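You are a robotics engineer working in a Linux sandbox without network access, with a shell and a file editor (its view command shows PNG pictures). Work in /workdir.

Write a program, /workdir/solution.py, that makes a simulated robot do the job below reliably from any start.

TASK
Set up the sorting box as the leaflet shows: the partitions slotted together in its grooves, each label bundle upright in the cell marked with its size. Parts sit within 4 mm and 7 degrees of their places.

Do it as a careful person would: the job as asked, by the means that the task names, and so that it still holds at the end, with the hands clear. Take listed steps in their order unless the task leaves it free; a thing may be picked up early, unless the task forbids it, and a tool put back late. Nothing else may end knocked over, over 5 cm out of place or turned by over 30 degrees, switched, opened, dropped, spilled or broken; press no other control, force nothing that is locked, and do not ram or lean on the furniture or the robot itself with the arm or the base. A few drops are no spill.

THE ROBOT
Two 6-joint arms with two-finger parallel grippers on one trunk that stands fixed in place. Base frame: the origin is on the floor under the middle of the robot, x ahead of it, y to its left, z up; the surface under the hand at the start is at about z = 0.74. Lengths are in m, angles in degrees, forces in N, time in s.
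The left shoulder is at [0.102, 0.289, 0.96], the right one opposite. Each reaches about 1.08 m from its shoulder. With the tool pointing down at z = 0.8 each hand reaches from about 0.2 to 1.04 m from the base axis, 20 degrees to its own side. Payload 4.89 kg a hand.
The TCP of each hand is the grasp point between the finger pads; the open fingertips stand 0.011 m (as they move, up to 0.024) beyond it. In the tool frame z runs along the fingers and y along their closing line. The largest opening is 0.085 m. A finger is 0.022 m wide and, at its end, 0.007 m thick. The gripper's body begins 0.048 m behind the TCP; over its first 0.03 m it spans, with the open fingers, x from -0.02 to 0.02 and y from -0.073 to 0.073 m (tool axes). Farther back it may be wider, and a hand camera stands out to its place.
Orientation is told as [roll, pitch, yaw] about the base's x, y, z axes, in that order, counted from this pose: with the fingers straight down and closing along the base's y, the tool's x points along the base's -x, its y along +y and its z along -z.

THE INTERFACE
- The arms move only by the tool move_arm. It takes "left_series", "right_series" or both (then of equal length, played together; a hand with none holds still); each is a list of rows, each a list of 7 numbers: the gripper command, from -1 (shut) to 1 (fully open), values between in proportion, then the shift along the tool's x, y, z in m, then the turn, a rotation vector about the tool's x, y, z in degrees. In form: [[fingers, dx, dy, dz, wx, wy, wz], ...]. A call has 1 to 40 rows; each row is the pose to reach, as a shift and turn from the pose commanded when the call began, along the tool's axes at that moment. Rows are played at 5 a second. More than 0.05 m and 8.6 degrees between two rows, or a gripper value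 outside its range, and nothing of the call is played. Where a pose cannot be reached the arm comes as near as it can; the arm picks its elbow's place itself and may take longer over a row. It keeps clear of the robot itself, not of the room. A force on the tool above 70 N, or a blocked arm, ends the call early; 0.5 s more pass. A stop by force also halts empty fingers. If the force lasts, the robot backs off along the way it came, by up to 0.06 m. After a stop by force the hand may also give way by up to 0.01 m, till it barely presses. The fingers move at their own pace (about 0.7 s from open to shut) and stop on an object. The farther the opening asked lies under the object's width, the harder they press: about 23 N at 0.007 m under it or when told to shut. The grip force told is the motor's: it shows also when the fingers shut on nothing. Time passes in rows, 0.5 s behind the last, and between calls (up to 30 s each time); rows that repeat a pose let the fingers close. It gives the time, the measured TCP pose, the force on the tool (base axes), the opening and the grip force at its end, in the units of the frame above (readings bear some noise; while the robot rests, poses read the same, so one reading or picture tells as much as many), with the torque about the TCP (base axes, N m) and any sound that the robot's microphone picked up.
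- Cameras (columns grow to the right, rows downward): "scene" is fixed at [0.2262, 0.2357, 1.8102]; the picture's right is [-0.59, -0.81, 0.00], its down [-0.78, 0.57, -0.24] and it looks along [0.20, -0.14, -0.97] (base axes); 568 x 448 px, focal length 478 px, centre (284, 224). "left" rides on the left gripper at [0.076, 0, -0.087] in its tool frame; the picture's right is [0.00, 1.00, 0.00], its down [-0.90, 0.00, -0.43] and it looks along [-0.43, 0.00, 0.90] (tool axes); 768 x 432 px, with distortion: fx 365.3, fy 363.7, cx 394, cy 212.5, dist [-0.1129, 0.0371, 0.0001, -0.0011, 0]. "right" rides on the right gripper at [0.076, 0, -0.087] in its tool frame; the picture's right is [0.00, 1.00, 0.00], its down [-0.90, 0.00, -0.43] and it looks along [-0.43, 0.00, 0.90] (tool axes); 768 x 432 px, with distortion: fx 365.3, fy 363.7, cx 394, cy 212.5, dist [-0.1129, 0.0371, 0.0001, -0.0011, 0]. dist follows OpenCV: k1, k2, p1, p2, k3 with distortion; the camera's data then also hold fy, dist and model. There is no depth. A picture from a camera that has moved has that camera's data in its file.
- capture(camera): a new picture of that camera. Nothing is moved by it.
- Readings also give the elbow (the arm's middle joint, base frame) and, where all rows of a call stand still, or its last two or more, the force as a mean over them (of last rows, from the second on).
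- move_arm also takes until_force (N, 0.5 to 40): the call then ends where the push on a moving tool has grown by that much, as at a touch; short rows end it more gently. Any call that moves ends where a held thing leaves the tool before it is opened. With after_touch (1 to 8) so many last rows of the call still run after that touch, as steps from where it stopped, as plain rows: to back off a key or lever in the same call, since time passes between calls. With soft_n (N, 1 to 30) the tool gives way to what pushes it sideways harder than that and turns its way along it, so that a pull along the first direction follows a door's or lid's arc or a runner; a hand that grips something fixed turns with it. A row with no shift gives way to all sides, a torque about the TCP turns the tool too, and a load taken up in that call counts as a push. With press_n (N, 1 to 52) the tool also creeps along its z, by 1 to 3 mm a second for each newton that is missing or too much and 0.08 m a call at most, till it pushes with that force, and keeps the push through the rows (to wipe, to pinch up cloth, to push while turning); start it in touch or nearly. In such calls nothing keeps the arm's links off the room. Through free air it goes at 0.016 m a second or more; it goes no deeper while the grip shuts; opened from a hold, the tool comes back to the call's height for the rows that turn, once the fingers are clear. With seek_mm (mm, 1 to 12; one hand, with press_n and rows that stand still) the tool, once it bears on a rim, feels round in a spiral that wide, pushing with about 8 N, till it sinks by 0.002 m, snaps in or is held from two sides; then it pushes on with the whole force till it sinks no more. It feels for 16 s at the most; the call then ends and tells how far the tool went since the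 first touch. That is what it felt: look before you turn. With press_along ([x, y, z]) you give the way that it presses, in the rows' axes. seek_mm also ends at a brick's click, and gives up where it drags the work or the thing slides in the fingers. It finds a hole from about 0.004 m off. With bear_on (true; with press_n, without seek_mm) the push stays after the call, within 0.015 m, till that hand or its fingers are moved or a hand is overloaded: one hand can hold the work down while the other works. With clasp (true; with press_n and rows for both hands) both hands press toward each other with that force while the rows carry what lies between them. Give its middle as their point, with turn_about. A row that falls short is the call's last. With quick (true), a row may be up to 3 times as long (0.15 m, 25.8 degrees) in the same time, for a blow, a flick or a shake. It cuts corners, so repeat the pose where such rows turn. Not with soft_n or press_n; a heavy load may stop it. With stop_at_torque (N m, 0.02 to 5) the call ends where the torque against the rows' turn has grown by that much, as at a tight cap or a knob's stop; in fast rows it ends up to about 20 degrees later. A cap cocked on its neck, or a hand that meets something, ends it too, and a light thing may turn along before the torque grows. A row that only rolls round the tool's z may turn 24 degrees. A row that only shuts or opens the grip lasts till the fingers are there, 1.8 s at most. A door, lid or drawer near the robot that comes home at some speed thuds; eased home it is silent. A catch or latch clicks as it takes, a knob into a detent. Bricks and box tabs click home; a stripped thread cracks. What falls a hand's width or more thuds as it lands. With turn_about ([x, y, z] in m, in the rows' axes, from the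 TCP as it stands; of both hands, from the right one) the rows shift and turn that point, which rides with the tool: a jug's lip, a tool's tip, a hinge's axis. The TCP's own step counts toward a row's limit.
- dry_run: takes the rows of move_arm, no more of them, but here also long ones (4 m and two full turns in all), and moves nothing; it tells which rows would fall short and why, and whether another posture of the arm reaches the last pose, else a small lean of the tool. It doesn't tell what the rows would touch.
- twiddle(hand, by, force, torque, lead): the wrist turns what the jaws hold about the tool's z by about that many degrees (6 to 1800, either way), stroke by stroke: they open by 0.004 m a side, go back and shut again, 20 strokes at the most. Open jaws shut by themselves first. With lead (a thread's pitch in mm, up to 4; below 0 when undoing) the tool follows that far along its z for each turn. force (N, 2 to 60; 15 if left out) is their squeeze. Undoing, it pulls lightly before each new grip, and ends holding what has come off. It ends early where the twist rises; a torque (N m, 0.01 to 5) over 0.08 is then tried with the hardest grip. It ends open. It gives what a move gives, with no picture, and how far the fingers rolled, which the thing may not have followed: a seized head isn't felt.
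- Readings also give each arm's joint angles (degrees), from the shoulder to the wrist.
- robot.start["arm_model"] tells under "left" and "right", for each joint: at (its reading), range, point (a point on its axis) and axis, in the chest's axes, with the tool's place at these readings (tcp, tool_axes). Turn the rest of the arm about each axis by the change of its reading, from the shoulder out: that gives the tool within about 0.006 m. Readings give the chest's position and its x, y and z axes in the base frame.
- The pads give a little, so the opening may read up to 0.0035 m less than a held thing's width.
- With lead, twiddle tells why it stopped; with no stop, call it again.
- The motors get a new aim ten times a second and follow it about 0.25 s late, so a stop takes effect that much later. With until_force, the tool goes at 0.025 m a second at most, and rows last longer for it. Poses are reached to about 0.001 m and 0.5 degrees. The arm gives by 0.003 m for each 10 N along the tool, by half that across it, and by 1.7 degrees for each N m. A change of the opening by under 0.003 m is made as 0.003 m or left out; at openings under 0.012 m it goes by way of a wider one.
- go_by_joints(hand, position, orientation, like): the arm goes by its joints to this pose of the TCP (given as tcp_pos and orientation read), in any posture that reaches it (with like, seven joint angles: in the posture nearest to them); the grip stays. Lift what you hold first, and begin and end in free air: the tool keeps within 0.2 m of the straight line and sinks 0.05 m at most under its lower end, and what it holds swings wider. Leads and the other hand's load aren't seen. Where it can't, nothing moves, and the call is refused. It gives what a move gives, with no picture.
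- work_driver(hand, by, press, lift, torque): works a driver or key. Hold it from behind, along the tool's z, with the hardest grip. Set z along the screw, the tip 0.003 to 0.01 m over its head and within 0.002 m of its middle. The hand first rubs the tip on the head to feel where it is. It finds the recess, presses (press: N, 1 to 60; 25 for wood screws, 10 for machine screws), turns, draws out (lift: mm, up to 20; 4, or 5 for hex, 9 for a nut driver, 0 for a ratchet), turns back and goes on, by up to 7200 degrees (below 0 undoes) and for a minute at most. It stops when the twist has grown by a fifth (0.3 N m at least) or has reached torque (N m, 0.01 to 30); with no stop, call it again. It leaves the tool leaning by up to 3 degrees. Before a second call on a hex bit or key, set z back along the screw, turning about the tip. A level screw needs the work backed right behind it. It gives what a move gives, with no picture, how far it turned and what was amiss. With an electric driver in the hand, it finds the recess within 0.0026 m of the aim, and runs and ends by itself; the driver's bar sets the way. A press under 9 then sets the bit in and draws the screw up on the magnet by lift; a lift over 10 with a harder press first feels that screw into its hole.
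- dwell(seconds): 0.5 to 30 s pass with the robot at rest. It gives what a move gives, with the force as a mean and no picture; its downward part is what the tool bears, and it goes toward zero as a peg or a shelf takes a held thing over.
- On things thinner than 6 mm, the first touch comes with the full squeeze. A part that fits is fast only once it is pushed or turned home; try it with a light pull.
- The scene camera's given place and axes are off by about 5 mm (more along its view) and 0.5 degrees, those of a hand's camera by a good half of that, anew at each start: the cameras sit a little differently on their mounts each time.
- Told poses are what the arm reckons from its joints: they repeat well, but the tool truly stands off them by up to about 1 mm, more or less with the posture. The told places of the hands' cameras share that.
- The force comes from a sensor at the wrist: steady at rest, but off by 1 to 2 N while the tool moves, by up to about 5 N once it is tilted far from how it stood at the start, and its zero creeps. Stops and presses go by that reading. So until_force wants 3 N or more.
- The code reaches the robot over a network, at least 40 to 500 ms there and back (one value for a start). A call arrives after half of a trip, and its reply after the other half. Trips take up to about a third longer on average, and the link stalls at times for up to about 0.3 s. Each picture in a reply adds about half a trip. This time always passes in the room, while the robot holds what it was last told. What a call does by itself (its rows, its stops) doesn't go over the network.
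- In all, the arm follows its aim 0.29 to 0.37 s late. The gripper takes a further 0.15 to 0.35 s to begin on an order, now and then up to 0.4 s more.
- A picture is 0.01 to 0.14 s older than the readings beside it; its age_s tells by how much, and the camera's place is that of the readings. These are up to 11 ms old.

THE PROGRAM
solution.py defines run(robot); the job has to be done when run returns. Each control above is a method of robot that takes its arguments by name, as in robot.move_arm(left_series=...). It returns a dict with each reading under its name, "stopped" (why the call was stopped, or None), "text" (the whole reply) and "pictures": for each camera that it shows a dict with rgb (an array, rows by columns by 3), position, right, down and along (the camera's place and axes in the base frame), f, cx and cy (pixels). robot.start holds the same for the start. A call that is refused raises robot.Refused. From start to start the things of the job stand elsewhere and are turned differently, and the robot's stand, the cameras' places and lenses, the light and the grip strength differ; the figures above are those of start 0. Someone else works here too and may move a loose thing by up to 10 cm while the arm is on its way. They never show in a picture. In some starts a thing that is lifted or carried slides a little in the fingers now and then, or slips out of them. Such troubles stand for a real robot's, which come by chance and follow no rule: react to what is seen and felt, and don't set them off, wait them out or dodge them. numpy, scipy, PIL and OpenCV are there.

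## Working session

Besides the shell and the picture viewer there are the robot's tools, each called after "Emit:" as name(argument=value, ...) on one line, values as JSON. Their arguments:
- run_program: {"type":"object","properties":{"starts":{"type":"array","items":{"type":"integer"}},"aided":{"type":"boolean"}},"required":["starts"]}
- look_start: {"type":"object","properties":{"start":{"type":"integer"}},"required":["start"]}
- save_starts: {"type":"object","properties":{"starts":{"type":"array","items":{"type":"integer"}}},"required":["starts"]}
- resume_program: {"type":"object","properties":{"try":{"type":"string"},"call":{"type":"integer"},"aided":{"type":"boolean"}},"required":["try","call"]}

Start 0 reads:
time: 0.0
left_tcp_pos: [0.6437, 0.4667, 1.0151]
left_orientation: [0.0, 0.0, 0.0]
left_contact_force: [0.0, 0.0, 0.0]
left_ft_torque: [0.0, 0.0, 0.0]
left_opening: 0.0853
left_grasp_force: 0.2
left_joint angles: [-17.8, 13.0, 0.0, 94.3, 107.3, 90.0, -17.8]
left_elbow: [0.153, 0.443, 1.3741]
right_tcp_pos: [0.5854, -0.1706, 1.0474]
right_orientation: [-0.1, 0.0, 0.0]
right_contact_force: [0.0, 0.0, 0.0]
right_ft_torque: [0.0, 0.0, 0.0]
right_opening: 0.0853
right_grasp_force: 0.0
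right_joint angles: [12.1, 11.4, 0.0, 91.5, 102.9, 90.0, 12.1]
right_elbow: [0.1399, -0.3961, 1.377]
chest position: [0.0, -0.0002, 0.9601]
chest axes: [[1.0, 0.0, 0.0], [0.0, 1.0, 0.0], [0.0, 0.0, 1.0]]
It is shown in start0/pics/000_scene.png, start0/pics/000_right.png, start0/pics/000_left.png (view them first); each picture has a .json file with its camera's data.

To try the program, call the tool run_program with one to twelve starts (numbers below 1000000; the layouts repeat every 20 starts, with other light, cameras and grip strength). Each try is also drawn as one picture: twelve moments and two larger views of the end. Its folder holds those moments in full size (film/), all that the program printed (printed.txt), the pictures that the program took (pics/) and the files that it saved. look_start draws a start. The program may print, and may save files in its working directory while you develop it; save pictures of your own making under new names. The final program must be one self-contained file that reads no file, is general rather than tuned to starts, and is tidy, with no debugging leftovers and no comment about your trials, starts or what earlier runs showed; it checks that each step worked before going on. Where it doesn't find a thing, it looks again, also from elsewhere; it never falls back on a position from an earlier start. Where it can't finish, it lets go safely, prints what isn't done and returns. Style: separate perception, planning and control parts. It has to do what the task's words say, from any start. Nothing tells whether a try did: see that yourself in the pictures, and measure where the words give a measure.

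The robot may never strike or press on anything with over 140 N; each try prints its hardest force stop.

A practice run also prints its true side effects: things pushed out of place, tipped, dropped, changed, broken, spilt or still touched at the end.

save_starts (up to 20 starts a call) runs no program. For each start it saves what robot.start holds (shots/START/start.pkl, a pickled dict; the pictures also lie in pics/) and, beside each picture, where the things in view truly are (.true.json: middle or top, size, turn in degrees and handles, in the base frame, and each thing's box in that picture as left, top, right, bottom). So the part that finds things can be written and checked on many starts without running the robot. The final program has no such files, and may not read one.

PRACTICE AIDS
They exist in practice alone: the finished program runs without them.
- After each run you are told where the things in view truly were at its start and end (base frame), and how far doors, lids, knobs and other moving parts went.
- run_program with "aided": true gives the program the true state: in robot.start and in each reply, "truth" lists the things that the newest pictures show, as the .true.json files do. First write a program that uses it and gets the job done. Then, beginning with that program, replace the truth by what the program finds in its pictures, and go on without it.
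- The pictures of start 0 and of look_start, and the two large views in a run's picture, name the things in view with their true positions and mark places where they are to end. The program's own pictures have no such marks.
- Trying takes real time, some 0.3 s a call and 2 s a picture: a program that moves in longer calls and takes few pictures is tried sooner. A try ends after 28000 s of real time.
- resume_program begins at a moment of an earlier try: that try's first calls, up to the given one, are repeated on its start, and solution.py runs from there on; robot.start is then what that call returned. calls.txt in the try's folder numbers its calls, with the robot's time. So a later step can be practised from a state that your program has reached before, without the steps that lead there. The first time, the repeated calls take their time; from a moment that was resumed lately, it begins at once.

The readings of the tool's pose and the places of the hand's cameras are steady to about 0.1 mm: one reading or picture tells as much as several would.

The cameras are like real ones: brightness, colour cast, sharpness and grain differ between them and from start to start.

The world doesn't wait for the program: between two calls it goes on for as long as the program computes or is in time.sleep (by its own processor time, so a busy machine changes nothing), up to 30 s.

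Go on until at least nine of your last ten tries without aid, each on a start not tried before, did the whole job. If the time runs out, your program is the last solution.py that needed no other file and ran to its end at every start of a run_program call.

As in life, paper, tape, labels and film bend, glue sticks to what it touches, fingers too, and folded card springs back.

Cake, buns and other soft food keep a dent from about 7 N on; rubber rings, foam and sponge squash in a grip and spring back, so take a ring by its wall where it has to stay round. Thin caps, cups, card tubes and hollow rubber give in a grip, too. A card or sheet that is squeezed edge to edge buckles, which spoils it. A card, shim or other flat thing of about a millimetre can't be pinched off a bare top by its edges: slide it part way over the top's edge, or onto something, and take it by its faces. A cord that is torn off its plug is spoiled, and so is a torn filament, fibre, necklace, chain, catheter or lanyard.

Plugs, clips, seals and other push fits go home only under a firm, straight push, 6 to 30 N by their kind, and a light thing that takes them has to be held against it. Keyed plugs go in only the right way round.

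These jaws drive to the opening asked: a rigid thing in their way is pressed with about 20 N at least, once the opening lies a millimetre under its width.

```bash
cd /workdir; ls -laR . | head -50; cat start0/pics/*.json; nproc; free -g; python3 -c "import cv2, scipy, numpy; print(cv2.__version__, scipy.__version__, numpy.__version__)"; pip list 2>/dev/null
```

```text
.:
total 16
drwxr-xr-x  4 agent agent 4096 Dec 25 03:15 .
drwxr-xr-x 22 root  root  4096 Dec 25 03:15 ..
drwxr-xr-x  2 agent agent 4096 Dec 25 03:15 pics
drwxr-xr-x  3 agent agent 4096 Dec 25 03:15 start0

./pics:
total 8
drwxr-xr-x 2 agent agent 4096 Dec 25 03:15 .
drwxr-xr-x 4 agent agent 4096 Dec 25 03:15 ..

./start0:
total 12
drwxr-xr-x 3 agent agent 4096 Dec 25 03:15 .
drwxr-xr-x 4 agent agent 4096 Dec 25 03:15 ..
drwxr-xr-x 2 agent agent 4096 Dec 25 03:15 pics

./start0/pics:
total 1340
drwxr-xr-x 2 agent agent   4096 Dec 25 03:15 .
drwxr-xr-x 3 agent agent   4096 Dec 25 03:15 ..
-rw-r--r-- 1 agent agent    270 Jan  1  1970 000_left.json
-rw-r--r-- 1 agent agent 453952 Jan  1  1970 000_left.png
-rw-r--r-- 1 agent agent    275 Jan  1  1970 000_right.json
-rw-r--r-- 1 agent agent 405607 Jan  1  1970 000_right.png
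-rw-r--r-- 1 agent agent    196 Jan  1  1970 000_scene.json
-rw-r--r-- 1 agent agent 486255 Jan  1  1970 000_scene.png
{"position": [0.5675, 0.4679, 1.1019], "right": [-0.0, 1.0, 0.0013], "down": [0.9033, -0.0005, 0.429], "along": [0.429, 0.0012, -0.9033], "f": 365.3, "cx": 394.0, "cy": 212.5, "fy": 363.7, "dist": [-0.1129, 0.0371, 0.0001, -0.0011, 0], "model": "radial", "age_s": 0.053}{"position": [0.5085, -0.1711, 1.1347], "right": [0.0005, 1.0, 0.0007], "down": [0.9032, -0.0008, 0.4292], "along": [0.4292, 0.0004, -0.9032], "f": 365.3, "cx": 394.0, "cy": 212.5, "fy": 363.7, "dist": [-0.1129, 0.0371, 0.0001, -0.0011, 0], "model": "radial", "age_s": 0.054}{"position": [0.2262, 0.2357, 1.8102], "right": [-0.5878, -0.809, 0.0], "down": [-0.7843, 0.5699, -0.245], "along": [0.1982, -0.144, -0.9695], "f": 478.4, "cx": 284.0, "cy": 224.0, "age_s": 0.059}2
               total        used        free      shared  buff/cache   available
Mem:               3           0           3           0           0           3
Swap:              0           0           0
4.12.0 1.16.1 2.3.5
```

View /workdir/start0/pics/000_scene.png

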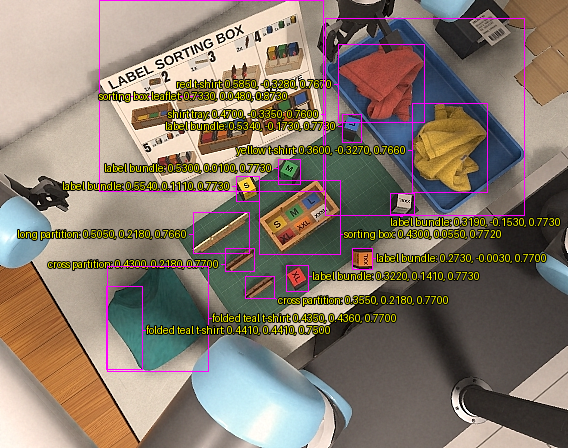

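View /workdir/start0/pics/000_right.png

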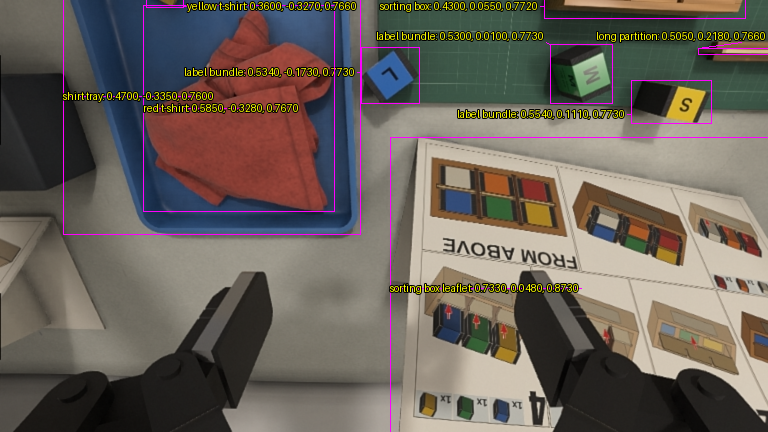

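View /workdir/start0/pics/000_left.png

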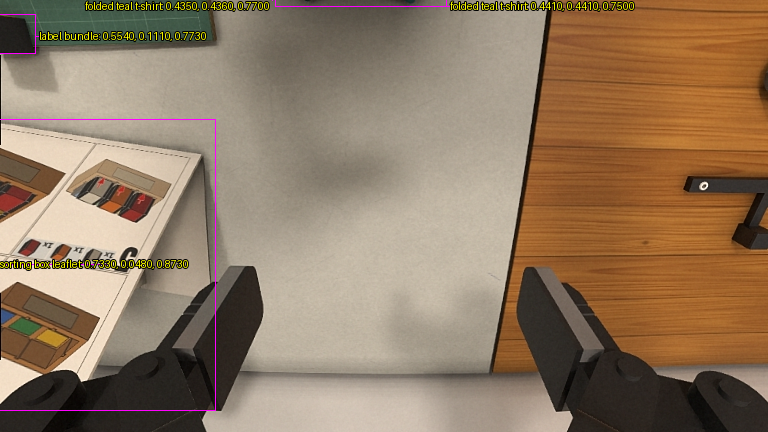

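Emit:
save_starts(starts=[0,1,2,3,4,5,6,7,8,9,10,11,12,13,14,15,16,17,18,19])

```text
shots/0: start.pkl, pics/000_scene.true.json, pics/000_right.true.json, pics/000_left.true.json
shots/1: start.pkl, pics/000_scene.true.json, pics/000_right.true.json, pics/000_left.true.json
shots/2: start.pkl, pics/000_scene.true.json, pics/000_right.true.json, pics/000_left.true.json
shots/3: start.pkl, pics/000_scene.true.json, pics/000_right.true.json, pics/000_left.true.json
shots/4: start.pkl, pics/000_scene.true.json, pics/000_right.true.json, pics/000_left.true.json
shots/5: start.pkl, pics/000_scene.true.json, pics/000_right.true.json, pics/000_left.true.json
shots/6: start.pkl, pics/000_scene.true.json, pics/000_right.true.json, pics/000_left.true.json
shots/7: start.pkl, pics/000_scene.true.json, pics/000_right.true.json, pics/000_left.true.json
shots/8: start.pkl, pics/000_scene.true.json, pics/000_right.true.json, pics/000_left.true.json
shots/9: start.pkl, pics/000_scene.true.json, pics/000_right.true.json, pics/000_left.true.json
shots/10: start.pkl, pics/000_scene.true.json, pics/000_right.true.json, pics/000_left.true.json
shots/11: start.pkl, pics/000_scene.true.json, pics/000_right.true.json, pics/000_left.true.json
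shots/12: start.pkl, pics/000_scene.true.json, pics/000_right.true.json, pics/000_left.true.json
shots/13: start.pkl, pics/000_scene.true.json, pics/000_right.true.json, pics/000_left.true.json
shots/14: start.pkl, pics/000_scene.true.json, pics/000_right.true.json, pics/000_left.true.json
shots/15: start.pkl, pics/000_scene.true.json, pics/000_right.true.json, pics/000_left.true.json
shots/16: start.pkl, pics/000_scene.true.json, pics/000_right.true.json, pics/000_left.true.json
shots/17: start.pkl, pics/000_scene.true.json, pics/000_right.true.json, pics/000_left.true.json
shots/18: start.pkl, pics/000_scene.true.json, pics/000_right.true.json, pics/000_left.true.json
shots/19: start.pkl, pics/000_scene.true.json, pics/000_right.true.json, pics/000_left.true.json
```

```bash
cd /workdir; ls shots/0 shots/0/pics; cat shots/0/pics/000_scene.true.json; python3 -c "
import pickle
d=pickle.load(open('shots/0/start.pkl','rb'))
for k,v in d.items():
    if k!='pictures': print(k, repr(v))
for k,v in d['pictures'].items(): print(k,{a:(b if a!='rgb' else b.shape) for a,b in v.items()})
"
```

```text
shots/0:
pics
start.pkl

shots/0/pics:
000_left.json
000_left.png
000_left.true.json
000_right.json
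000_right.png
000_right.true.json
000_scene.json
000_scene.png
000_scene.true.json
{"time_s": 0.0, "things": [{"name": "long partition", "centre": [0.505, 0.218, 0.766], "size": [0.146, 0.003, 0.034], "yaw": -90.0, "tilt": 0, "foot_top_z": [0.749, 0.783], "box": [193, 212, 249, 253]}, {"name": "cross partition", "centre": [0.43, 0.218, 0.77], "size": [0.074, 0.003, 0.043], "yaw": -90.0, "tilt": 0, "foot_top_z": [0.749, 0.792], "box": [225, 248, 254, 271]}, {"name": "cross partition", "centre": [0.355, 0.218, 0.77], "size": [0.074, 0.003, 0.043], "yaw": -90.0, "tilt": 0, "foot_top_z": [0.749, 0.792], "box": [245, 276, 274, 298]}, {"name": "label bundle", "centre": [0.554, 0.111, 0.773], "size": [0.042, 0.03, 0.048], "yaw": -98.0, "tilt": 0, "foot_top_z": [0.749, 0.797], "box": [236, 176, 259, 201]}, {"name": "label bundle", "centre": [0.53, 0.01, 0.773], "size": [0.042, 0.03, 0.048], "yaw": -154.0, "tilt": 0, "foot_top_z": [0.749, 0.797], "box": [278, 159, 300, 184]}, {"name": "label bundle", "centre": [0.534, -0.173, 0.773], "size": [0.042, 0.03, 0.048], "yaw": -54.0, "tilt": 0, "foot_top_z": [0.749, 0.797], "box": [342, 114, 361, 142]}, {"name": "label bundle", "centre": [0.322, 0.141, 0.773], "size": [0.042, 0.03, 0.048], "yaw": 175.0, "tilt": 0, "foot_top_z": [0.749, 0.797], "box": [286, 265, 308, 291]}, {"name": "label bundle", "centre": [0.273, -0.003, 0.77], "size": [0.042, 0.03, 0.048], "yaw": -35.0, "tilt": 18, "foot_top_z": [0.74, 0.801], "box": [352, 248, 372, 269]}, {"name": "label bundle", "centre": [0.319, -0.153, 0.773], "size": [0.042, 0.03, 0.048], "yaw": 45.0, "tilt": 0, "foot_top_z": [0.749, 0.797], "box": [390, 193, 414, 214]}, {"name": "red t-shirt", "centre": [0.585, -0.328, 0.767], "corners": [[0.48, -0.321, 0.746], [0.626, -0.441, 0.748], [0.683, -0.251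, 0.758], [0.529, -0.229, 0.767]], "top_z": 0.804, "own_corners": [[0.674, -0.308, 0.746], [0.604, -0.249, 0.759], [0.53, -0.24, 0.755], [0.62, -0.429, 0.745]], "lies_open": 0.24, "neck": [0.478, -0.295, 0.758], "box": [338, 44, 424, 122]}, {"name": "folded teal t-shirt", "centre": [0.435, 0.436, 0.77], "size": [0.18, 0.199, 0.02], "yaw": -89.0, "tilt": 0, "foot_top_z": [0.76, 0.781], "box": [107, 266, 208, 371]}, {"name": "folded teal t-shirt", "centre": [0.441, 0.441, 0.75], "size": [0.18, 0.199, 0.02], "yaw": -91.0, "tilt": 0, "foot_top_z": [0.737, 0.762], "box": [106, 286, 142, 369]}, {"name": "sorting box leaflet", "centre": [0.733, 0.048, 0.873], "size": [0.42, 0.193, 0.265], "yaw": -100.0, "tilt": 0, "foot_top_z": [0.74, 1.005], "box": [99, 0, 323, 191]}, {"name": "shirt tray", "centre": [0.47, -0.335, 0.76], "size": [0.244, 0.456, 0.04], "yaw": -90.0, "tilt": 0, "foot_top_z": [0.74, 0.78], "box": [325, 18, 524, 215]}, {"name": "sorting box", "centre": [0.43, 0.055, 0.772], "size": [0.159, 0.087, 0.046], "yaw": -90.0, "tilt": 0, "foot_top_z": [0.749, 0.795], "box": [259, 180, 340, 254]}, {"name": "yellow t-shirt", "centre": [0.36, -0.327, 0.766], "corners": [[0.253, -0.31, 0.752], [0.379, -0.434, 0.757], [0.467, -0.382, 0.754], [0.361, -0.237, 0.77]], "top_z": 0.805, "own_corners": [[0.416, -0.282, 0.76], [0.413, -0.314, 0.745], [0.357, -0.299, 0.745], [0.414, -0.431, 0.745]], "lies_open": 0.23, "neck": [0.326, -0.343, 0.748], "box": [412, 103, 487, 192]}]}stopped None
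text 'time: 0.0\nleft_tcp_pos: [0.6437, 0.4667, 1.0151]\nleft_orientation: [0.0, 0.0, 0.0]\nleft_contact_force: [0.0, 0.0, 0.0]\nleft_ft_torque: [0.0, 0.0, 0.0]\nleft_opening: 0.0853\nleft_grasp_force: 0.2\nleft_joint angles: [-17.8, 13.0, 0.0, 94.3, 107.3, 90.0, -17.8]\nleft_elbow: [0.153, 0.443, 1.3741]\nright_tcp_pos: [0.5854, -0.1706, 1.0474]\nright_orientation: [-0.1, 0.0, 0.0]\nright_contact_force: [0.0, 0.0, 0.0]\nright_ft_torque: [0.0, 0.0, 0.0]\nright_opening: 0.0853\nright_grasp_force: 0.0\nright_joint angles: [12.1, 11.4, 0.0, 91.5, 102.9, 90.0, 12.1]\nright_elbow: [0.1399, -0.3961, 1.377]\nchest position: [0.0, -0.0002, 0.9601]\nchest axes: [[1.0, 0.0, 0.0], [0.0, 1.0, 0.0], [0.0, 0.0, 1.0]]'
time 0.0
left_tcp_pos [0.6437, 0.4667, 1.0151]
left_orientation [0.0, 0.0, 0.0]
left_contact_force [0.0, 0.0, 0.0]
left_ft_torque [0.0, 0.0, 0.0]
left_opening 0.0853
left_grasp_force 0.2
left_joint angles [-17.8, 13.0, 0.0, 94.3, 107.3, 90.0, -17.8]
left_elbow [0.153, 0.443, 1.3741]
right_tcp_pos [0.5854, -0.1706, 1.0474]
right_orientation [-0.1, 0.0, 0.0]
right_contact_force [0.0, 0.0, 0.0]
right_ft_torque [0.0, 0.0, 0.0]
right_opening 0.0853
right_grasp_force 0.0
right_joint angles [12.1, 11.4, 0.0, 91.5, 102.9, 90.0, 12.1]
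right_elbow [0.1399, -0.3961, 1.377]
chest position [0.0, -0.0002, 0.9601]
chest axes [[1.0, 0.0, 0.0], [0.0, 1.0, 0.0], [0.0, 0.0, 1.0]]
arm_model {'left': {'at': [-17.8, 13.04, 0.0, 94.29, 107.31, 90.0, -17.81], 'range': [[-170.0, 170.0], [-95.0, 112.0], [0.0, 0.0], [2.0, 164.0], [-66.0, 273.0], [-170.0, 170.0], [-175.0, 175.0]], 'point': [[0.06, 0.42, 0.0], [0.1022, 0.2886, 0.0], [0.1022, 0.2886, 0.0], [0.1534, 0.4426, 0.414], [0.5097, 0.5571, 0.2973], [0.5485, 0.4361, 0.2973], [0.6437, 0.4667, 0.1972]], 'axis': [[0.0, 0.0, -1.0], [-0.3057, 0.9521, 0.0], [0.0, 0.0, 0.0], [-0.3057, 0.9521, 0.0], [0.3057, -0.9521, 0.0], [0.9521, 0.3057, -0.0004], [0.0004, 0.0001, 1.0]], 'slides': [False, False, False, False, False, False, False], 'tcp': [0.6436, 0.4667, 0.0552], 'tool_axes': [[-1.0, 0.0001, 0.0004], [0.0001, 1.0, -0.0001], [-0.0004, -0.0001, -1.0]]}, 'right': {'at': [12.08, 11.37, 0.0, 91.51, 102.86, 90.05, 12.11], 'range': [[-170.0, 170.0], [-95.0, 112.0], [0.0, 0.0], [2.0, 164.0], [-66.0, 273.0], [-170.0, 170.0], [-175.0, 175.0]], 'point': [[0.06, -0.42, 0.0], [0.0311, -0.2851, 0.0], [0.0311, -0.2851, 0.0], [0.1405, -0.3956, 0.4167], [0.5142, -0.3156, 0.3292], [0.4876, -0.1914, 0.3292], [0.5853, -0.1706, 0.2292]], 'axis': [[0.0, 0.0, 1.0], [-0.2093, 0.9778, 0.0], [0.0, 0.0, 0.0], [-0.2093, 0.9778, 0.0], [0.2093, -0.9778, 0.0], [-0.9778, -0.2093, 0.0005], [-0.0003, -0.0009, -1.0]], 'slides': [False, False, False, False, False, False, False], 'tcp': [0.5853, -0.1707, 0.0871], 'tool_axes': [[-1.0, 0.0005, 0.0003], [0.0005, 1.0, -0.0009], [-0.0003, -0.0009, -1.0]]}}
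scene {'position': array([0.2262, 0.2357, 1.8102]), 'right': array([-0.5878, -0.809 ,  0.    ]), 'down': array([-0.7843,  0.5699, -0.245 ]), 'along': array([ 0.1982, -0.144 , -0.9695]), 'f': 478.4, 'cx': 284.0, 'cy': 224.0, 'age_s': 0.059, 'rgb': (448, 568, 3)}
right {'position': array([ 0.5085, -0.1711,  1.1347]), 'right': array([5.e-04, 1.e+00, 7.e-04]), 'down': array([ 9.032e-01, -8.000e-04,  4.292e-01]), 'along': array([ 4.292e-01,  4.000e-04, -9.032e-01]), 'f': 365.3, 'cx': 394.0, 'cy': 212.5, 'fy': 363.7, 'dist': array([-1.129e-01,  3.710e-02,  1.000e-04, -1.100e-03,  0.000e+00]), 'model': 'radial', 'age_s': 0.054, 'rgb': (432, 768, 3)}
left {'position': array([0.5675, 0.4679, 1.1019]), 'right': array([-0.    ,  1.    ,  0.0013]), 'down': array([ 9.033e-01, -5.000e-04,  4.290e-01]), 'along': array([ 0.429 ,  0.0012, -0.9033]), 'f': 365.3, 'cx': 394.0, 'cy': 212.5, 'fy': 363.7, 'dist': array([-1.129e-01,  3.710e-02,  1.000e-04, -1.100e-03,  0.000e+00]), 'model': 'radial', 'age_s': 0.053, 'rgb': (432, 768, 3)}
```

```bash
cd /workdir; mkdir -p dev tmp; python3 -c "
import cv2, numpy as np
for k in range(0,20,4):
    ims=[cv2.resize(cv2.imread(f'shots/{i}/pics/000_scene.png'),None,fx=1.5,fy=1.5,interpolation=cv2.INTER_CUBIC) for i in range(k,k+4)]
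    cv2.imwrite(f'tmp/m{k}.png',np.vstack([np.hstack(ims[:2]),np.hstack(ims[2:])]))
"
```

```text
(no output)
```

View /workdir/tmp/m0.png

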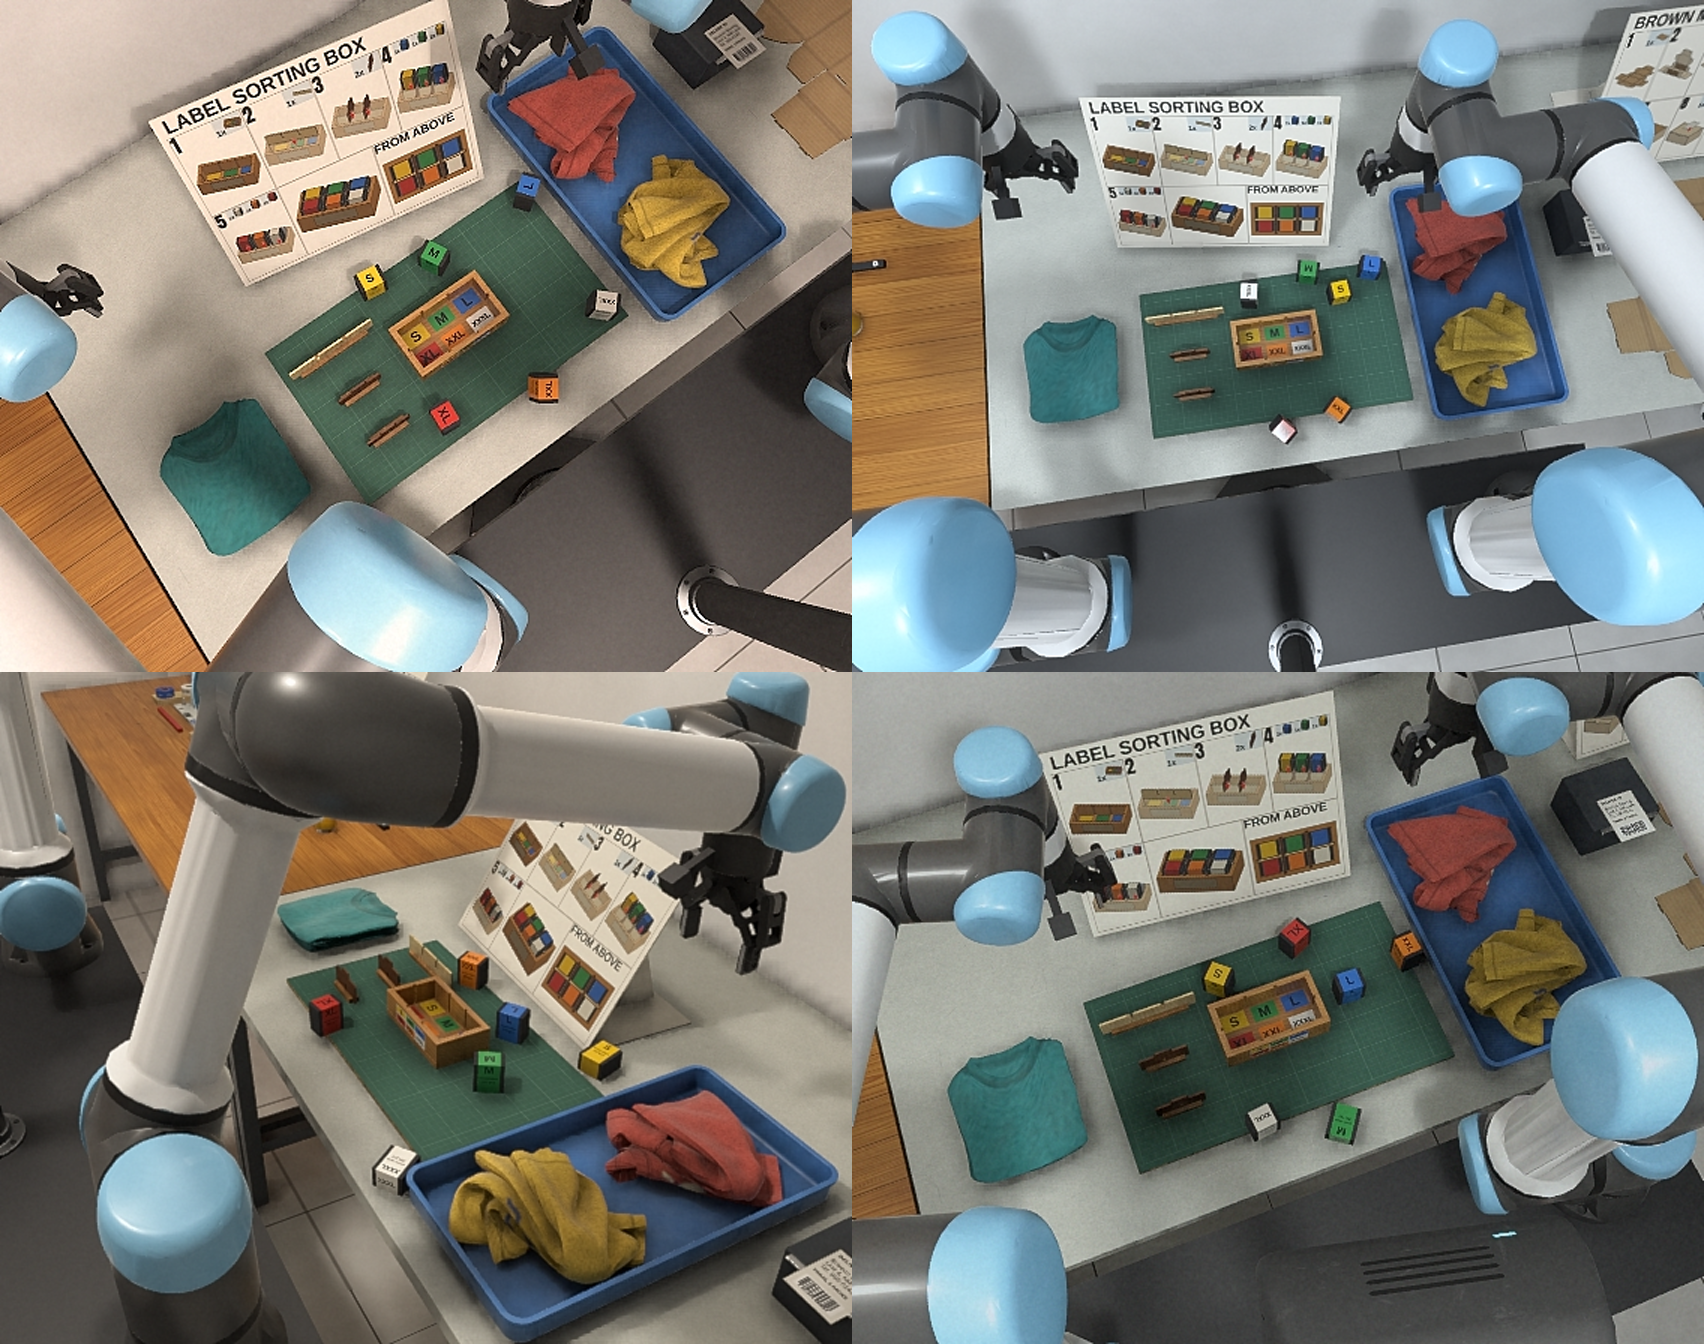

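```bash
cd /workdir; python3 -c "
import json,pickle
for i in range(20):
    T={}
    t=json.load(open(f'shots/{i}/pics/000_scene.true.json'))['things']
    d=pickle.load(open(f'shots/{i}/start.pkl','rb'))
    print('---',i, 'cam',d['pictures']['scene']['position'], d['pictures']['scene']['f'], 'L',d['left_tcp_pos'],'R',d['right_tcp_pos'], d['chest position'])
    for x in t:
        if 'shirt' in x['name'] and 'tray' not in x['name']: continue
        print('  ',x['name'][:14],x['centre'],x.get('size') if 'bundle' not in x['name'] else '',x.get('yaw'),x.get('tilt'),x.get('foot_top_z'))
" | head -150
```

```text
--- 0 cam [0.2262 0.2357 1.8102] 478.4 L [0.6437, 0.4667, 1.0151] R [0.5854, -0.1706, 1.0474] [0.0, -0.0002, 0.9601]
   long partition [0.505, 0.218, 0.766] [0.146, 0.003, 0.034] -90.0 0 [0.749, 0.783]
   cross partitio [0.43, 0.218, 0.77] [0.074, 0.003, 0.043] -90.0 0 [0.749, 0.792]
   cross partitio [0.355, 0.218, 0.77] [0.074, 0.003, 0.043] -90.0 0 [0.749, 0.792]
   label bundle [0.554, 0.111, 0.773]  -98.0 0 [0.749, 0.797]
   label bundle [0.53, 0.01, 0.773]  -154.0 0 [0.749, 0.797]
   label bundle [0.534, -0.173, 0.773]  -54.0 0 [0.749, 0.797]
   label bundle [0.322, 0.141, 0.773]  175.0 0 [0.749, 0.797]
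   label bundle [0.273, -0.003, 0.77]  -35.0 18 [0.74, 0.801]
   label bundle [0.319, -0.153, 0.773]  45.0 0 [0.749, 0.797]
   sorting box le [0.733, 0.048, 0.873] [0.42, 0.193, 0.265] -100.0 0 [0.74, 1.005]
   shirt tray [0.47, -0.335, 0.76] [0.244, 0.456, 0.04] -90.0 0 [0.74, 0.78]
   sorting box [0.43, 0.055, 0.772] [0.159, 0.087, 0.046] -90.0 0 [0.749, 0.795]
--- 1 cam [ 0.2031 -0.0115  1.7992] 375.8 L [0.6447, 0.2773, 1.0486] R [0.5947, -0.2638, 1.0096] [0.0001, 0.0001, 0.9601]
   long partition [0.505, 0.118, 0.766] [0.146, 0.003, 0.034] -90.0 0 [0.749, 0.783]
   cross partitio [0.43, 0.118, 0.77] [0.074, 0.003, 0.043] -90.0 0 [0.749, 0.792]
   cross partitio [0.355, 0.118, 0.77] [0.074, 0.003, 0.043] -90.0 0 [0.749, 0.792]
   label bundle [0.505, -0.178, 0.773]  -86.0 0 [0.749, 0.797]
   label bundle [0.554, -0.125, 0.773]  75.0 0 [0.749, 0.797]
   label bundle [0.546, -0.245, 0.773]  -108.0 0 [0.749, 0.797]
   label bundle [0.267, -0.034, 0.769]  42.0 14 [0.74, 0.799]
   label bundle [0.286, -0.136, 0.773]  -135.0 0 [0.749, 0.797]
   label bundle [0.526, -0.008, 0.773]  169.0 0 [0.749, 0.797]
   shirt tray [0.47, -0.435, 0.76] [0.244, 0.456, 0.04] -90.0 0 [0.74, 0.78]
   sorting box le [0.737, 0.017, 0.873] [0.42, 0.193, 0.265] -98.0 0 [0.74, 1.005]
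   sorting box [0.43, -0.045, 0.772] [0.159, 0.087, 0.046] -90.0 0 [0.749, 0.795]
--- 2 cam [-0.0124 -0.9846  1.5496] 615.4 L [0.546, 0.2514, 1.0461] R [0.712, -0.3267, 1.0228] [0.0, -0.0, 0.9599]
   long partition [0.605, 0.168, 0.766] [0.146, 0.003, 0.034] -90.0 0 [0.749, 0.783]
   cross partitio [0.53, 0.168, 0.77] [0.074, 0.003, 0.043] -90.0 0 [0.749, 0.792]
   cross partitio [0.455, 0.168, 0.77] [0.074, 0.003, 0.043] -90.0 0 [0.749, 0.792]
   label bundle [0.702, -0.166, 0.755]  106.0 90 [0.74, 0.77]
   label bundle [0.534, -0.138, 0.773]  148.0 0 [0.749, 0.797]
   label bundle [0.626, -0.053, 0.773]  123.0 0 [0.749, 0.797]
   label bundle [0.39, 0.092, 0.773]  -171.0 0 [0.749, 0.797]
   label bundle [0.648, 0.102, 0.773]  -60.0 0 [0.749, 0.797]
   label bundle [0.347, -0.233, 0.755]  -56.0 90 [0.74, 0.77]
   shirt tray [0.57, -0.385, 0.76] [0.244, 0.456, 0.04] -90.0 0 [0.74, 0.78]
   sorting box [0.53, 0.005, 0.772] [0.159, 0.087, 0.046] -90.0 0 [0.749, 0.795]
   sorting box le [0.811, 0.074, 0.873] [0.42, 0.193, 0.265] -93.0 0 [0.74, 1.005]
--- 3 cam [-0.0521  0.0856  2.0334] 615.4 L [0.5459, 0.1268, 1.0506] R [0.5442, -0.3755, 1.0963] [0.0, -0.0001, 0.9601]
   long partition [0.505, 0.068, 0.766] [0.146, 0.003, 0.034] -90.0 0 [0.749, 0.783]
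   cross partitio [0.43, 0.068, 0.77] [0.074, 0.003, 0.043] -90.0 0 [0.749, 0.792]
   cross partitio [0.355, 0.068, 0.77] [0.074, 0.003, 0.043] -90.0 0 [0.749, 0.792]
   label bundle [0.515, -0.047, 0.773]  48.0 0 [0.749, 0.797]
   label bundle [0.247, -0.138, 0.755]  -126.0 90 [0.74, 0.77]
   label bundle [0.435, -0.225, 0.773]  -92.0 0 [0.749, 0.797]
   label bundle [0.539, -0.179, 0.773]  115.0 0 [0.749, 0.797]
   label bundle [0.458, -0.329, 0.773]  -176.0 0 [0.749, 0.797]
   label bundle [0.286, -0.031, 0.773]  97.0 0 [0.749, 0.797]
   shirt tray [0.47, -0.485, 0.76] [0.244, 0.456, 0.04] -90.0 0 [0.74, 0.78]
   sorting box [0.43, -0.095, 0.772] [0.159, 0.087, 0.046] -90.0 0 [0.749, 0.795]
   sorting box le [0.742, -0.111, 0.873] [0.42, 0.193, 0.265] -96.0 0 [0.74, 1.005]
   sorting board [0.425, -0.09, 0.749] [0.49, 0.28, 0.018] -90.0 0 [0.74, 0.758]
--- 4 cam [0.0789 0.087  1.7116] 450.5 L [0.522, 0.2041, 1.016] R [0.687, -0.2896, 0.999] [-0.0001, 0.0, 0.96]
   long partition [0.505, 0.168, 0.766] [0.146, 0.003, 0.034] -90.0 0 [0.749, 0.783]
   cross partitio [0.43, 0.168, 0.77] [0.074, 0.003, 0.043] -90.0 0 [0.749, 0.792]
   cross partitio [0.355, 0.168, 0.77] [0.074, 0.003, 0.043] -90.0 0 [0.749, 0.792]
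   label bundle [0.545, 0.032, 0.773]  156.0 0 [0.749, 0.797]
   label bundle [0.558, -0.157, 0.773]  108.0 0 [0.749, 0.797]
   label bundle [0.502, -0.223, 0.773]  72.0 0 [0.749, 0.797]
   label bundle [0.416, -0.124, 0.773]  89.0 0 [0.749, 0.797]
   label bundle [0.234, -0.21, 0.755]  -69.0 90 [0.74, 0.77]
   label bundle [0.316, -0.003, 0.773]  59.0 0 [0.749, 0.797]
   sorting box le [0.711, 0.041, 0.873] [0.42, 0.193, 0.265] -94.0 0 [0.74, 1.005]
   sorting box [0.43, 0.005, 0.772] [0.159, 0.087, 0.046] -90.0 0 [0.749, 0.795]
   sorting board [0.425, 0.01, 0.749] [0.49, 0.28, 0.018] -90.0 0 [0.74, 0.758]
   shirt tray [0.47, -0.385, 0.76] [0.244, 0.456, 0.04] -90.0 0 [0.74, 0.78]
--- 5 cam [0.2354 0.1338 1.7726] 470.8 L [0.5953, 0.4354, 1.006] R [0.6058, -0.0939, 1.0309] [0.0001, -0.0002, 0.9601]
   long partition [0.555, 0.268, 0.766] [0.146, 0.003, 0.034] -90.0 0 [0.749, 0.783]
   cross partitio [0.48, 0.268, 0.77] [0.074, 0.003, 0.043] -90.0 0 [0.749, 0.792]
   cross partitio [0.405, 0.268, 0.77] [0.074, 0.003, 0.043] -90.0 0 [0.749, 0.792]
   label bundle [0.36, 0.041, 0.773]  46.0 0 [0.749, 0.797]
   label bundle [0.598, 0.056, 0.773]  -151.0 0 [0.749, 0.797]
   label bundle [0.589, -0.081, 0.773]  139.0 0 [0.749, 0.797]
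   label bundle [0.365, 0.254, 0.773]  72.0 0 [0.749, 0.797]
   label bundle [0.433, -0.028, 0.773]  -171.0 0 [0.749, 0.797]
   label bundle [0.358, -0.037, 0.773]  31.0 0 [0.749, 0.797]
   sorting box le [0.793, 0.11, 0.873] [0.42, 0.193, 0.265] -80.0 0 [0.74, 1.005]
   shirt tray [0.52, -0.285, 0.76] [0.244, 0.456, 0.04] -90.0 0 [0.74, 0.78]
   sorting box [0.48, 0.105, 0.772] [0.159, 0.087, 0.046] -90.0 0 [0.749, 0.795]
   sorting board [0.475, 0.11, 0.749] [0.49, 0.28, 0.018] -90.0 0 [0.74, 0.758]
--- 6 cam [ 0.1085 -0.0405  1.7681] 489.6 L [0.7041, 0.3522, 1.0014] R [0.4937, -0.265, 1.0697] [0.0001, -0.0002, 0.9601]
   long partition [0.555, 0.168, 0.766] [0.146, 0.003, 0.034] -90.0 0 [0.749, 0.783]
   cross partitio [0.48, 0.168, 0.77] [0.074, 0.003, 0.043] -90.0 0 [0.749, 0.792]
   cross partitio [0.405, 0.168, 0.77] [0.074, 0.003, 0.043] -90.0 0 [0.749, 0.792]
   label bundle [0.321, -0.032, 0.77]  -48.0 17 [0.74, 0.8]
   label bundle [0.349, -0.16, 0.773]  116.0 0 [0.749, 0.797]
   label bundle [0.595, -0.018, 0.773]  98.0 0 [0.749, 0.797]
   label bundle [0.465, -0.104, 0.773]  -175.0 0 [0.749, 0.797]
   label bundle [0.597, 0.118, 0.773]  174.0 0 [0.749, 0.797]
   label bundle [0.569, -0.175, 0.773]  -1.0 0 [0.749, 0.797]
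   shirt tray [0.52, -0.385, 0.76] [0.244, 0.456, 0.04] -90.0 0 [0.74, 0.78]
   sorting box [0.48, 0.005, 0.772] [0.159, 0.087, 0.046] -90.0 0 [0.749, 0.795]
   sorting box le [0.788, -0.016, 0.873] [0.42, 0.193, 0.265] -83.0 0 [0.74, 1.005]
--- 7 cam [0.2043 0.1747 1.7377] 559.7 L [0.4503, 0.3896, 1.0138] R [0.5579, -0.0516, 1.0461] [-0.0001, -0.0, 0.96]
   long partition [0.555, 0.218, 0.766] [0.146, 0.003, 0.034] -90.0 0 [0.749, 0.783]
   cross partitio [0.48, 0.218, 0.77] [0.074, 0.003, 0.043] -90.0 0 [0.749, 0.792]
   cross partitio [0.405, 0.218, 0.77] [0.074, 0.003, 0.043] -90.0 0 [0.749, 0.792]
   label bundle [0.345, -0.043, 0.773]  -91.0 0 [0.749, 0.797]
   label bundle [0.572, -0.096, 0.773]  111.0 0 [0.749, 0.797]
   label bundle [0.4, -0.075, 0.773]  53.0 0 [0.749, 0.797]
   label bundle [0.353, 0.179, 0.773]  -61.0 0 [0.749, 0.797]
   label bundle [0.366, 0.095, 0.773]  -133.0 0 [0.749, 0.797]
   label bundle [0.556, 0.063, 0.773]  101.0 0 [0.749, 0.797]
   sorting box [0.48, 0.055, 0.772] [0.159, 0.087, 0.046] -90.0 0 [0.749, 0.795]
   sorting box le [0.76, 0.036, 0.873] [0.42, 0.193, 0.265] -98.0 0 [0.74, 1.005]
   sorting board [0.475, 0.06, 0.749] [0.49, 0.28, 0.018] -90.0 0 [0.74, 0.758]
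   shirt tray [0.52, -0.335, 0.76] [0.244, 0.456, 0.04] -90.0 0 [0.74, 0.78]
--- 8 cam [ 0.186  -0.0951  1.7929] 448.4 L [0.5496, 0.1101, 1.045] R [0.6498, -0.403, 1.0822] [-0.0, -0.0002, 0.96]
   long partition [0.505, 0.118, 0.766] [0.146, 0.003, 0.034] -90.0 0 [0.749, 0.783]
   cross partitio [0.43, 0.118, 0.77] [0.074, 0.003, 0.043] -90.0 0 [0.749, 0.792]
   cross partitio [0.355, 0.118, 0.77] [0.074, 0.003, 0.043] -90.0 0 [0.749, 0.792]
   label bundle [0.42, -0.2, 0.773]  107.0 0 [0.749, 0.797]
   label bundle [0.558, -0.194, 0.773]  -83.0 0 [0.749, 0.797]
   label bundle [0.327, -0.118, 0.773]  151.0 0 [0.749, 0.797]
   label bundle [0.489, -0.258, 0.773]  121.0 0 [0.749, 0.797]
   label bundle [0.321, -0.031, 0.773]  -156.0 0 [0.749, 0.797]
   label bundle [0.265, -0.268, 0.769]  172.0 17 [0.74, 0.798]
   sorting box le [0.716, -0.071, 0.873] [0.42, 0.193, 0.265] -83.0 0 [0.74, 1.005]
   sorting box [0.43, -0.045, 0.772] [0.159, 0.087, 0.046] -90.0 0 [0.749, 0.795]
   sorting board [0.425, -0.04, 0.749] [0.49, 0.28, 0.018] -90.0 0 [0.74, 0.758]
   shirt tray [0.47, -0.435, 0.76] [0.244, 0.456, 0.04] -90.0 0 [0.74, 0.78]
--- 9 cam [ 0.1212 -0.0325  1.7851] 429.1 L [0.674, 0.3574, 0.9989] R [0.534, -0.1697, 1.0649] [0.0001, -0.0001, 0.9602]
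   long partition [0.505, 0.168, 0.766] [0.146, 0.003, 0.034] -90.0 0 [0.749, 0.783]
   cross partitio [0.43, 0.168, 0.77] [0.074, 0.003, 0.043] -90.0 0 [0.749, 0.792]
   cross partitio [0.355, 0.168, 0.77] [0.074, 0.003, 0.043] -90.0 0 [0.749, 0.792]
   label bundle [0.336, -0.164, 0.773]  -10.0 0 [0.749, 0.797]
   label bundle [0.269, -0.036, 0.769]  14.0 16 [0.74, 0.799]
   label bundle [0.51, -0.018, 0.773]  95.0 0 [0.749, 0.797]
   label bundle [0.276, -0.1, 0.771]  144.0 21 [0.74, 0.803]
   label bundle [0.551, 0.056, 0.773]  95.0 0 [0.749, 0.797]
   label bundle [0.414, -0.186, 0.773]  148.0 0 [0.749, 0.797]
   sorting box le [0.708, 0.063, 0.873] [0.42, 0.193, 0.265] -95.0 0 [0.74, 1.005]
   sorting box [0.43, 0.005, 0.772] [0.159, 0.087, 0.046] -90.0 0 [0.749, 0.795]
   sorting board [0.425, 0.01, 0.749] [0.49, 0.28, 0.018] -90.0 0 [0.74, 0.758]
   shirt tray [0.47, -0.385, 0.76] [0.244, 0.456, 0.04] -90.0 0 [0.74, 0.78]
--- 10 cam [0.0227 0.0099 1.7118] 472.0 L [0.6782, 0.1867, 1.0081] R [0.6053, -0.2712, 1.0824] [0.0001, -0.0, 0.9601]
   long partition [0.505, 0.118, 0.766] [0.146, 0.003, 0.034] -90.0 0 [0.749, 0.783]
   cross partitio [0.43, 0.118, 0.77] [0.074, 0.003, 0.043] -90.0 0 [0.749, 0.792]
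   cross partitio [0.355, 0.118, 0.77] [0.074, 0.003, 0.043] -90.0 0 [0.749, 0.792]
   label bundle [0.532, -0.195, 0.773]  -148.0 0 [0.749, 0.797]
   label bundle [0.386, -0.25, 0.773]  -97.0 0 [0.749, 0.797]
   label bundle [0.305, -0.227, 0.773]  127.0 0 [0.749, 0.797]
   label bundle [0.276, -0.137, 0.771]  -142.0 21 [0.74, 0.803]
   label bundle [0.411, -0.174, 0.773]  176.0 0 [0.749, 0.797]
   label bundle [0.512, -0.076, 0.773]  -171.0 0 [0.749, 0.797]
   sorting box le [0.727, -0.067, 0.873] [0.42, 0.193, 0.265] -96.0 0 [0.74, 1.005]
   shirt tray [0.47, -0.435, 0.76] [0.244, 0.456, 0.04] -90.0 0 [0.74, 0.78]
   sorting box [0.43, -0.045, 0.772] [0.159, 0.087, 0.046] -90.0 0 [0.749, 0.795]
   sorting board [0.425, -0.04, 0.749] [0.49, 0.28, 0.018] -90.0 0 [0.74, 0.758]Exception ignored on flushing sys.stdout:
BrokenPipeError: [Errno 32] Broken pipe
```

```bash
cd /workdir; python3 -c "
import json,pickle
for i in range(20):
    t=json.load(open(f'shots/{i}/pics/000_scene.true.json'))['things']
    d=pickle.load(open(f'shots/{i}/start.pkl','rb'))
    b=[x for x in t if x['name']=='sorting box'][0]
    lf=[x for x in t if x['name']=='sorting box leaflet']
    bc=b['centre']
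    print(i,'box',bc[:2],b['yaw'],'cam',d['pictures']['scene']['position'].round(2), 'leaf',[(round(x['centre'][0]-bc[0],3),round(x['centre'][1]-bc[1],3),x['yaw']) for x in lf], 'parts',[(round(x['centre'][0]-bc[0],3),round(x['centre'][1]-bc[1],3),x['yaw'],x['tilt']) for x in t if 'partit' in x['name']] if i>10 else '')
    if i>10: print('     ',[(round(x['centre'][0]-bc[0],3),round(x['centre'][1]-bc[1],3),int(x['yaw']),x['tilt']) for x in t if 'bundle' in x['name']])
names=set()
for i in range(20):
  for c in ['scene','left','right']:
    for x in json.load(open(f'shots/{i}/pics/000_{c}.true.json'))['things']: names.add(x['name'])
print(names)
"
```

```text
0 box [0.43, 0.055] -90.0 cam [0.23 0.24 1.81] leaf [(0.303, -0.007, -100.0)] parts 
1 box [0.43, -0.045] -90.0 cam [ 0.2  -0.01  1.8 ] leaf [(0.307, 0.062, -98.0)] parts 
2 box [0.53, 0.005] -90.0 cam [-0.01 -0.98  1.55] leaf [(0.281, 0.069, -93.0)] parts 
3 box [0.43, -0.095] -90.0 cam [-0.05  0.09  2.03] leaf [(0.312, -0.016, -96.0)] parts 
4 box [0.43, 0.005] -90.0 cam [0.08 0.09 1.71] leaf [(0.281, 0.036, -94.0)] parts 
5 box [0.48, 0.105] -90.0 cam [0.24 0.13 1.77] leaf [(0.313, 0.005, -80.0)] parts 
6 box [0.48, 0.005] -90.0 cam [ 0.11 -0.04  1.77] leaf [(0.308, -0.021, -83.0)] parts 
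7 box [0.48, 0.055] -90.0 cam [0.2  0.17 1.74] leaf [(0.28, -0.019, -98.0)] parts 
8 box [0.43, -0.045] -90.0 cam [ 0.19 -0.1   1.79] leaf [(0.286, -0.026, -83.0)] parts 
9 box [0.43, 0.005] -90.0 cam [ 0.12 -0.03  1.79] leaf [(0.278, 0.058, -95.0)] parts 
10 box [0.43, -0.045] -90.0 cam [0.02 0.01 1.71] leaf [(0.297, -0.022, -96.0)] parts 
11 box [0.53, -0.045] -90.0 cam [ 0.31 -0.01  1.76] leaf [(0.315, -0.006, -92.0)] parts [(0.075, 0.163, -90.0, 0), (0.0, 0.163, -90.0, 0), (-0.075, 0.163, -90.0, 0)]
      [(0.128, 0.007, 127, 0), (-0.045, -0.221, -173, 0), (-0.162, -0.035, 25, 21), (-0.132, -0.173, 117, 0), (-0.092, 0.034, 52, 0), (0.1, -0.195, -145, 0)]
12 box [0.48, -0.045] -90.0 cam [0.27 0.94 1.54] leaf [(0.312, 0.001, -97.0)] parts [(0.075, 0.163, -90.0, 0), (0.0, 0.163, -90.0, 0), (-0.075, 0.163, -90.0, 0)]
      [(-0.093, -0.228, 118, 0), (-0.019, -0.187, -16, 0), (0.132, -0.036, -78, 0), (-0.136, -0.146, -177, 0), (-0.092, -0.024, -163, 0), (0.062, -0.189, -90, 0)]
13 box [0.48, 0.005] -90.0 cam [ 0.12 -0.17  1.7 ] leaf [(0.261, 0.049, -89.0)] parts [(0.075, 0.163, -90.0, 0), (0.0, 0.163, -90.0, 0), (-0.075, 0.163, -90.0, 0)]
      [(-0.073, -0.227, -43, 0), (0.107, -0.052, 31, 0), (0.096, -0.124, -93, 0), (-0.133, -0.12, -112, 0), (0.017, -0.18, -50, 0), (-0.156, 0.045, -52, 19)]
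14 box [0.48, 0.005] -90.0 cam [0.22 0.03 1.76] leaf [(0.285, -0.038, -92.0)] parts [(0.075, 0.163, -90.0, 0), (0.0, 0.163, -90.0, 0), (-0.075, 0.163, -90.0, 0)]
      [(0.117, -0.142, 108, 0), (-0.066, -0.23, 122, 0), (-0.094, -0.151, -166, 0), (-0.11, 0.026, -121, 0), (0.035, -0.172, 116, 0), (-0.126, 0.153, -131, 0)]
15 box [0.43, 0.005] -90.0 cam [ 0.05 -0.91  1.58] leaf [(0.317, -0.017, -77.0)] parts [(0.075, 0.163, -90.0, 0), (0.0, 0.163, -90.0, 0), (-0.075, 0.163, -90.0, 0)]
      [(0.124, 0.146, -117, 0), (0.124, -0.204, -72, 0), (-0.122, -0.011, -87, 0), (-0.038, 0.121, -178, 0), (0.09, -0.006, -115, 0), (0.107, -0.069, 95, 0)]
16 box [0.48, 0.055] -90.0 cam [0.12 0.   1.72] leaf [(0.276, 0.022, -92.0)] parts [(0.075, 0.163, -90.0, 0), (0.0, 0.163, -90.0, 0), (-0.075, 0.163, -90.0, 0)]
      [(0.09, 0.006, 29, 0), (-0.112, 0.085, -114, 0), (0.102, -0.151, -41, 0), (-0.158, -0.231, 180, 21), (-0.037, -0.193, -83, 0), (0.11, -0.062, 7, 0)]
17 box [0.48, 0.005] -90.0 cam [ 0.24 -0.03  1.75] leaf [(0.291, 0.007, -102.0)] parts [(0.075, 0.163, -90.0, 0), (0.0, 0.163, -90.0, 0), (-0.075, 0.163, -90.0, 0)]
      [(0.004, -0.209, -19, 0), (-0.056, -0.211, -110, 0), (0.113, 0.024, 59, 0), (-0.127, 0.064, 148, 0), (-0.182, -0.193, 117, 90), (-0.031, -0.149, 31, 0)]
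18 box [0.48, 0.005] -90.0 cam [ 0.31 -0.04  1.73] leaf [] parts [(0.075, 0.163, -90.0, 0), (0.0, 0.163, -90.0, 0), (-0.075, 0.163, -90.0, 0)]
      [(0.066, -0.23, 2, 0), (-0.004, -0.192, -4, 0), (-0.133, -0.066, -138, 0), (0.085, 0.013, -76, 0), (0.111, -0.09, -82, 0), (-0.105, -0.197, -130, 0)]
19 box [0.48, -0.045] -90.0 cam [ 0.17 -0.15  1.7 ] leaf [(0.285, -0.014, -91.0)] parts [(0.075, 0.163, -90.0, 0), (0.0, 0.163, -90.0, 0), (-0.075, 0.163, -90.0, 0)]
      [(0.122, -0.17, 176, 0), (0.079, -0.222, -178, 0), (0.128, 0.068, 173, 0), (0.095, -0.076, 98, 0), (-0.098, -0.106, -108, 0), (-0.132, -0.033, -133, 0)]
{'sorting board', 'yellow t-shirt', 'folded teal t-shirt', 'long partition', 'sorting box leaflet', 'red t-shirt', 'sorting box', 'cross partition', 'label bundle', 'shirt tray'}
```

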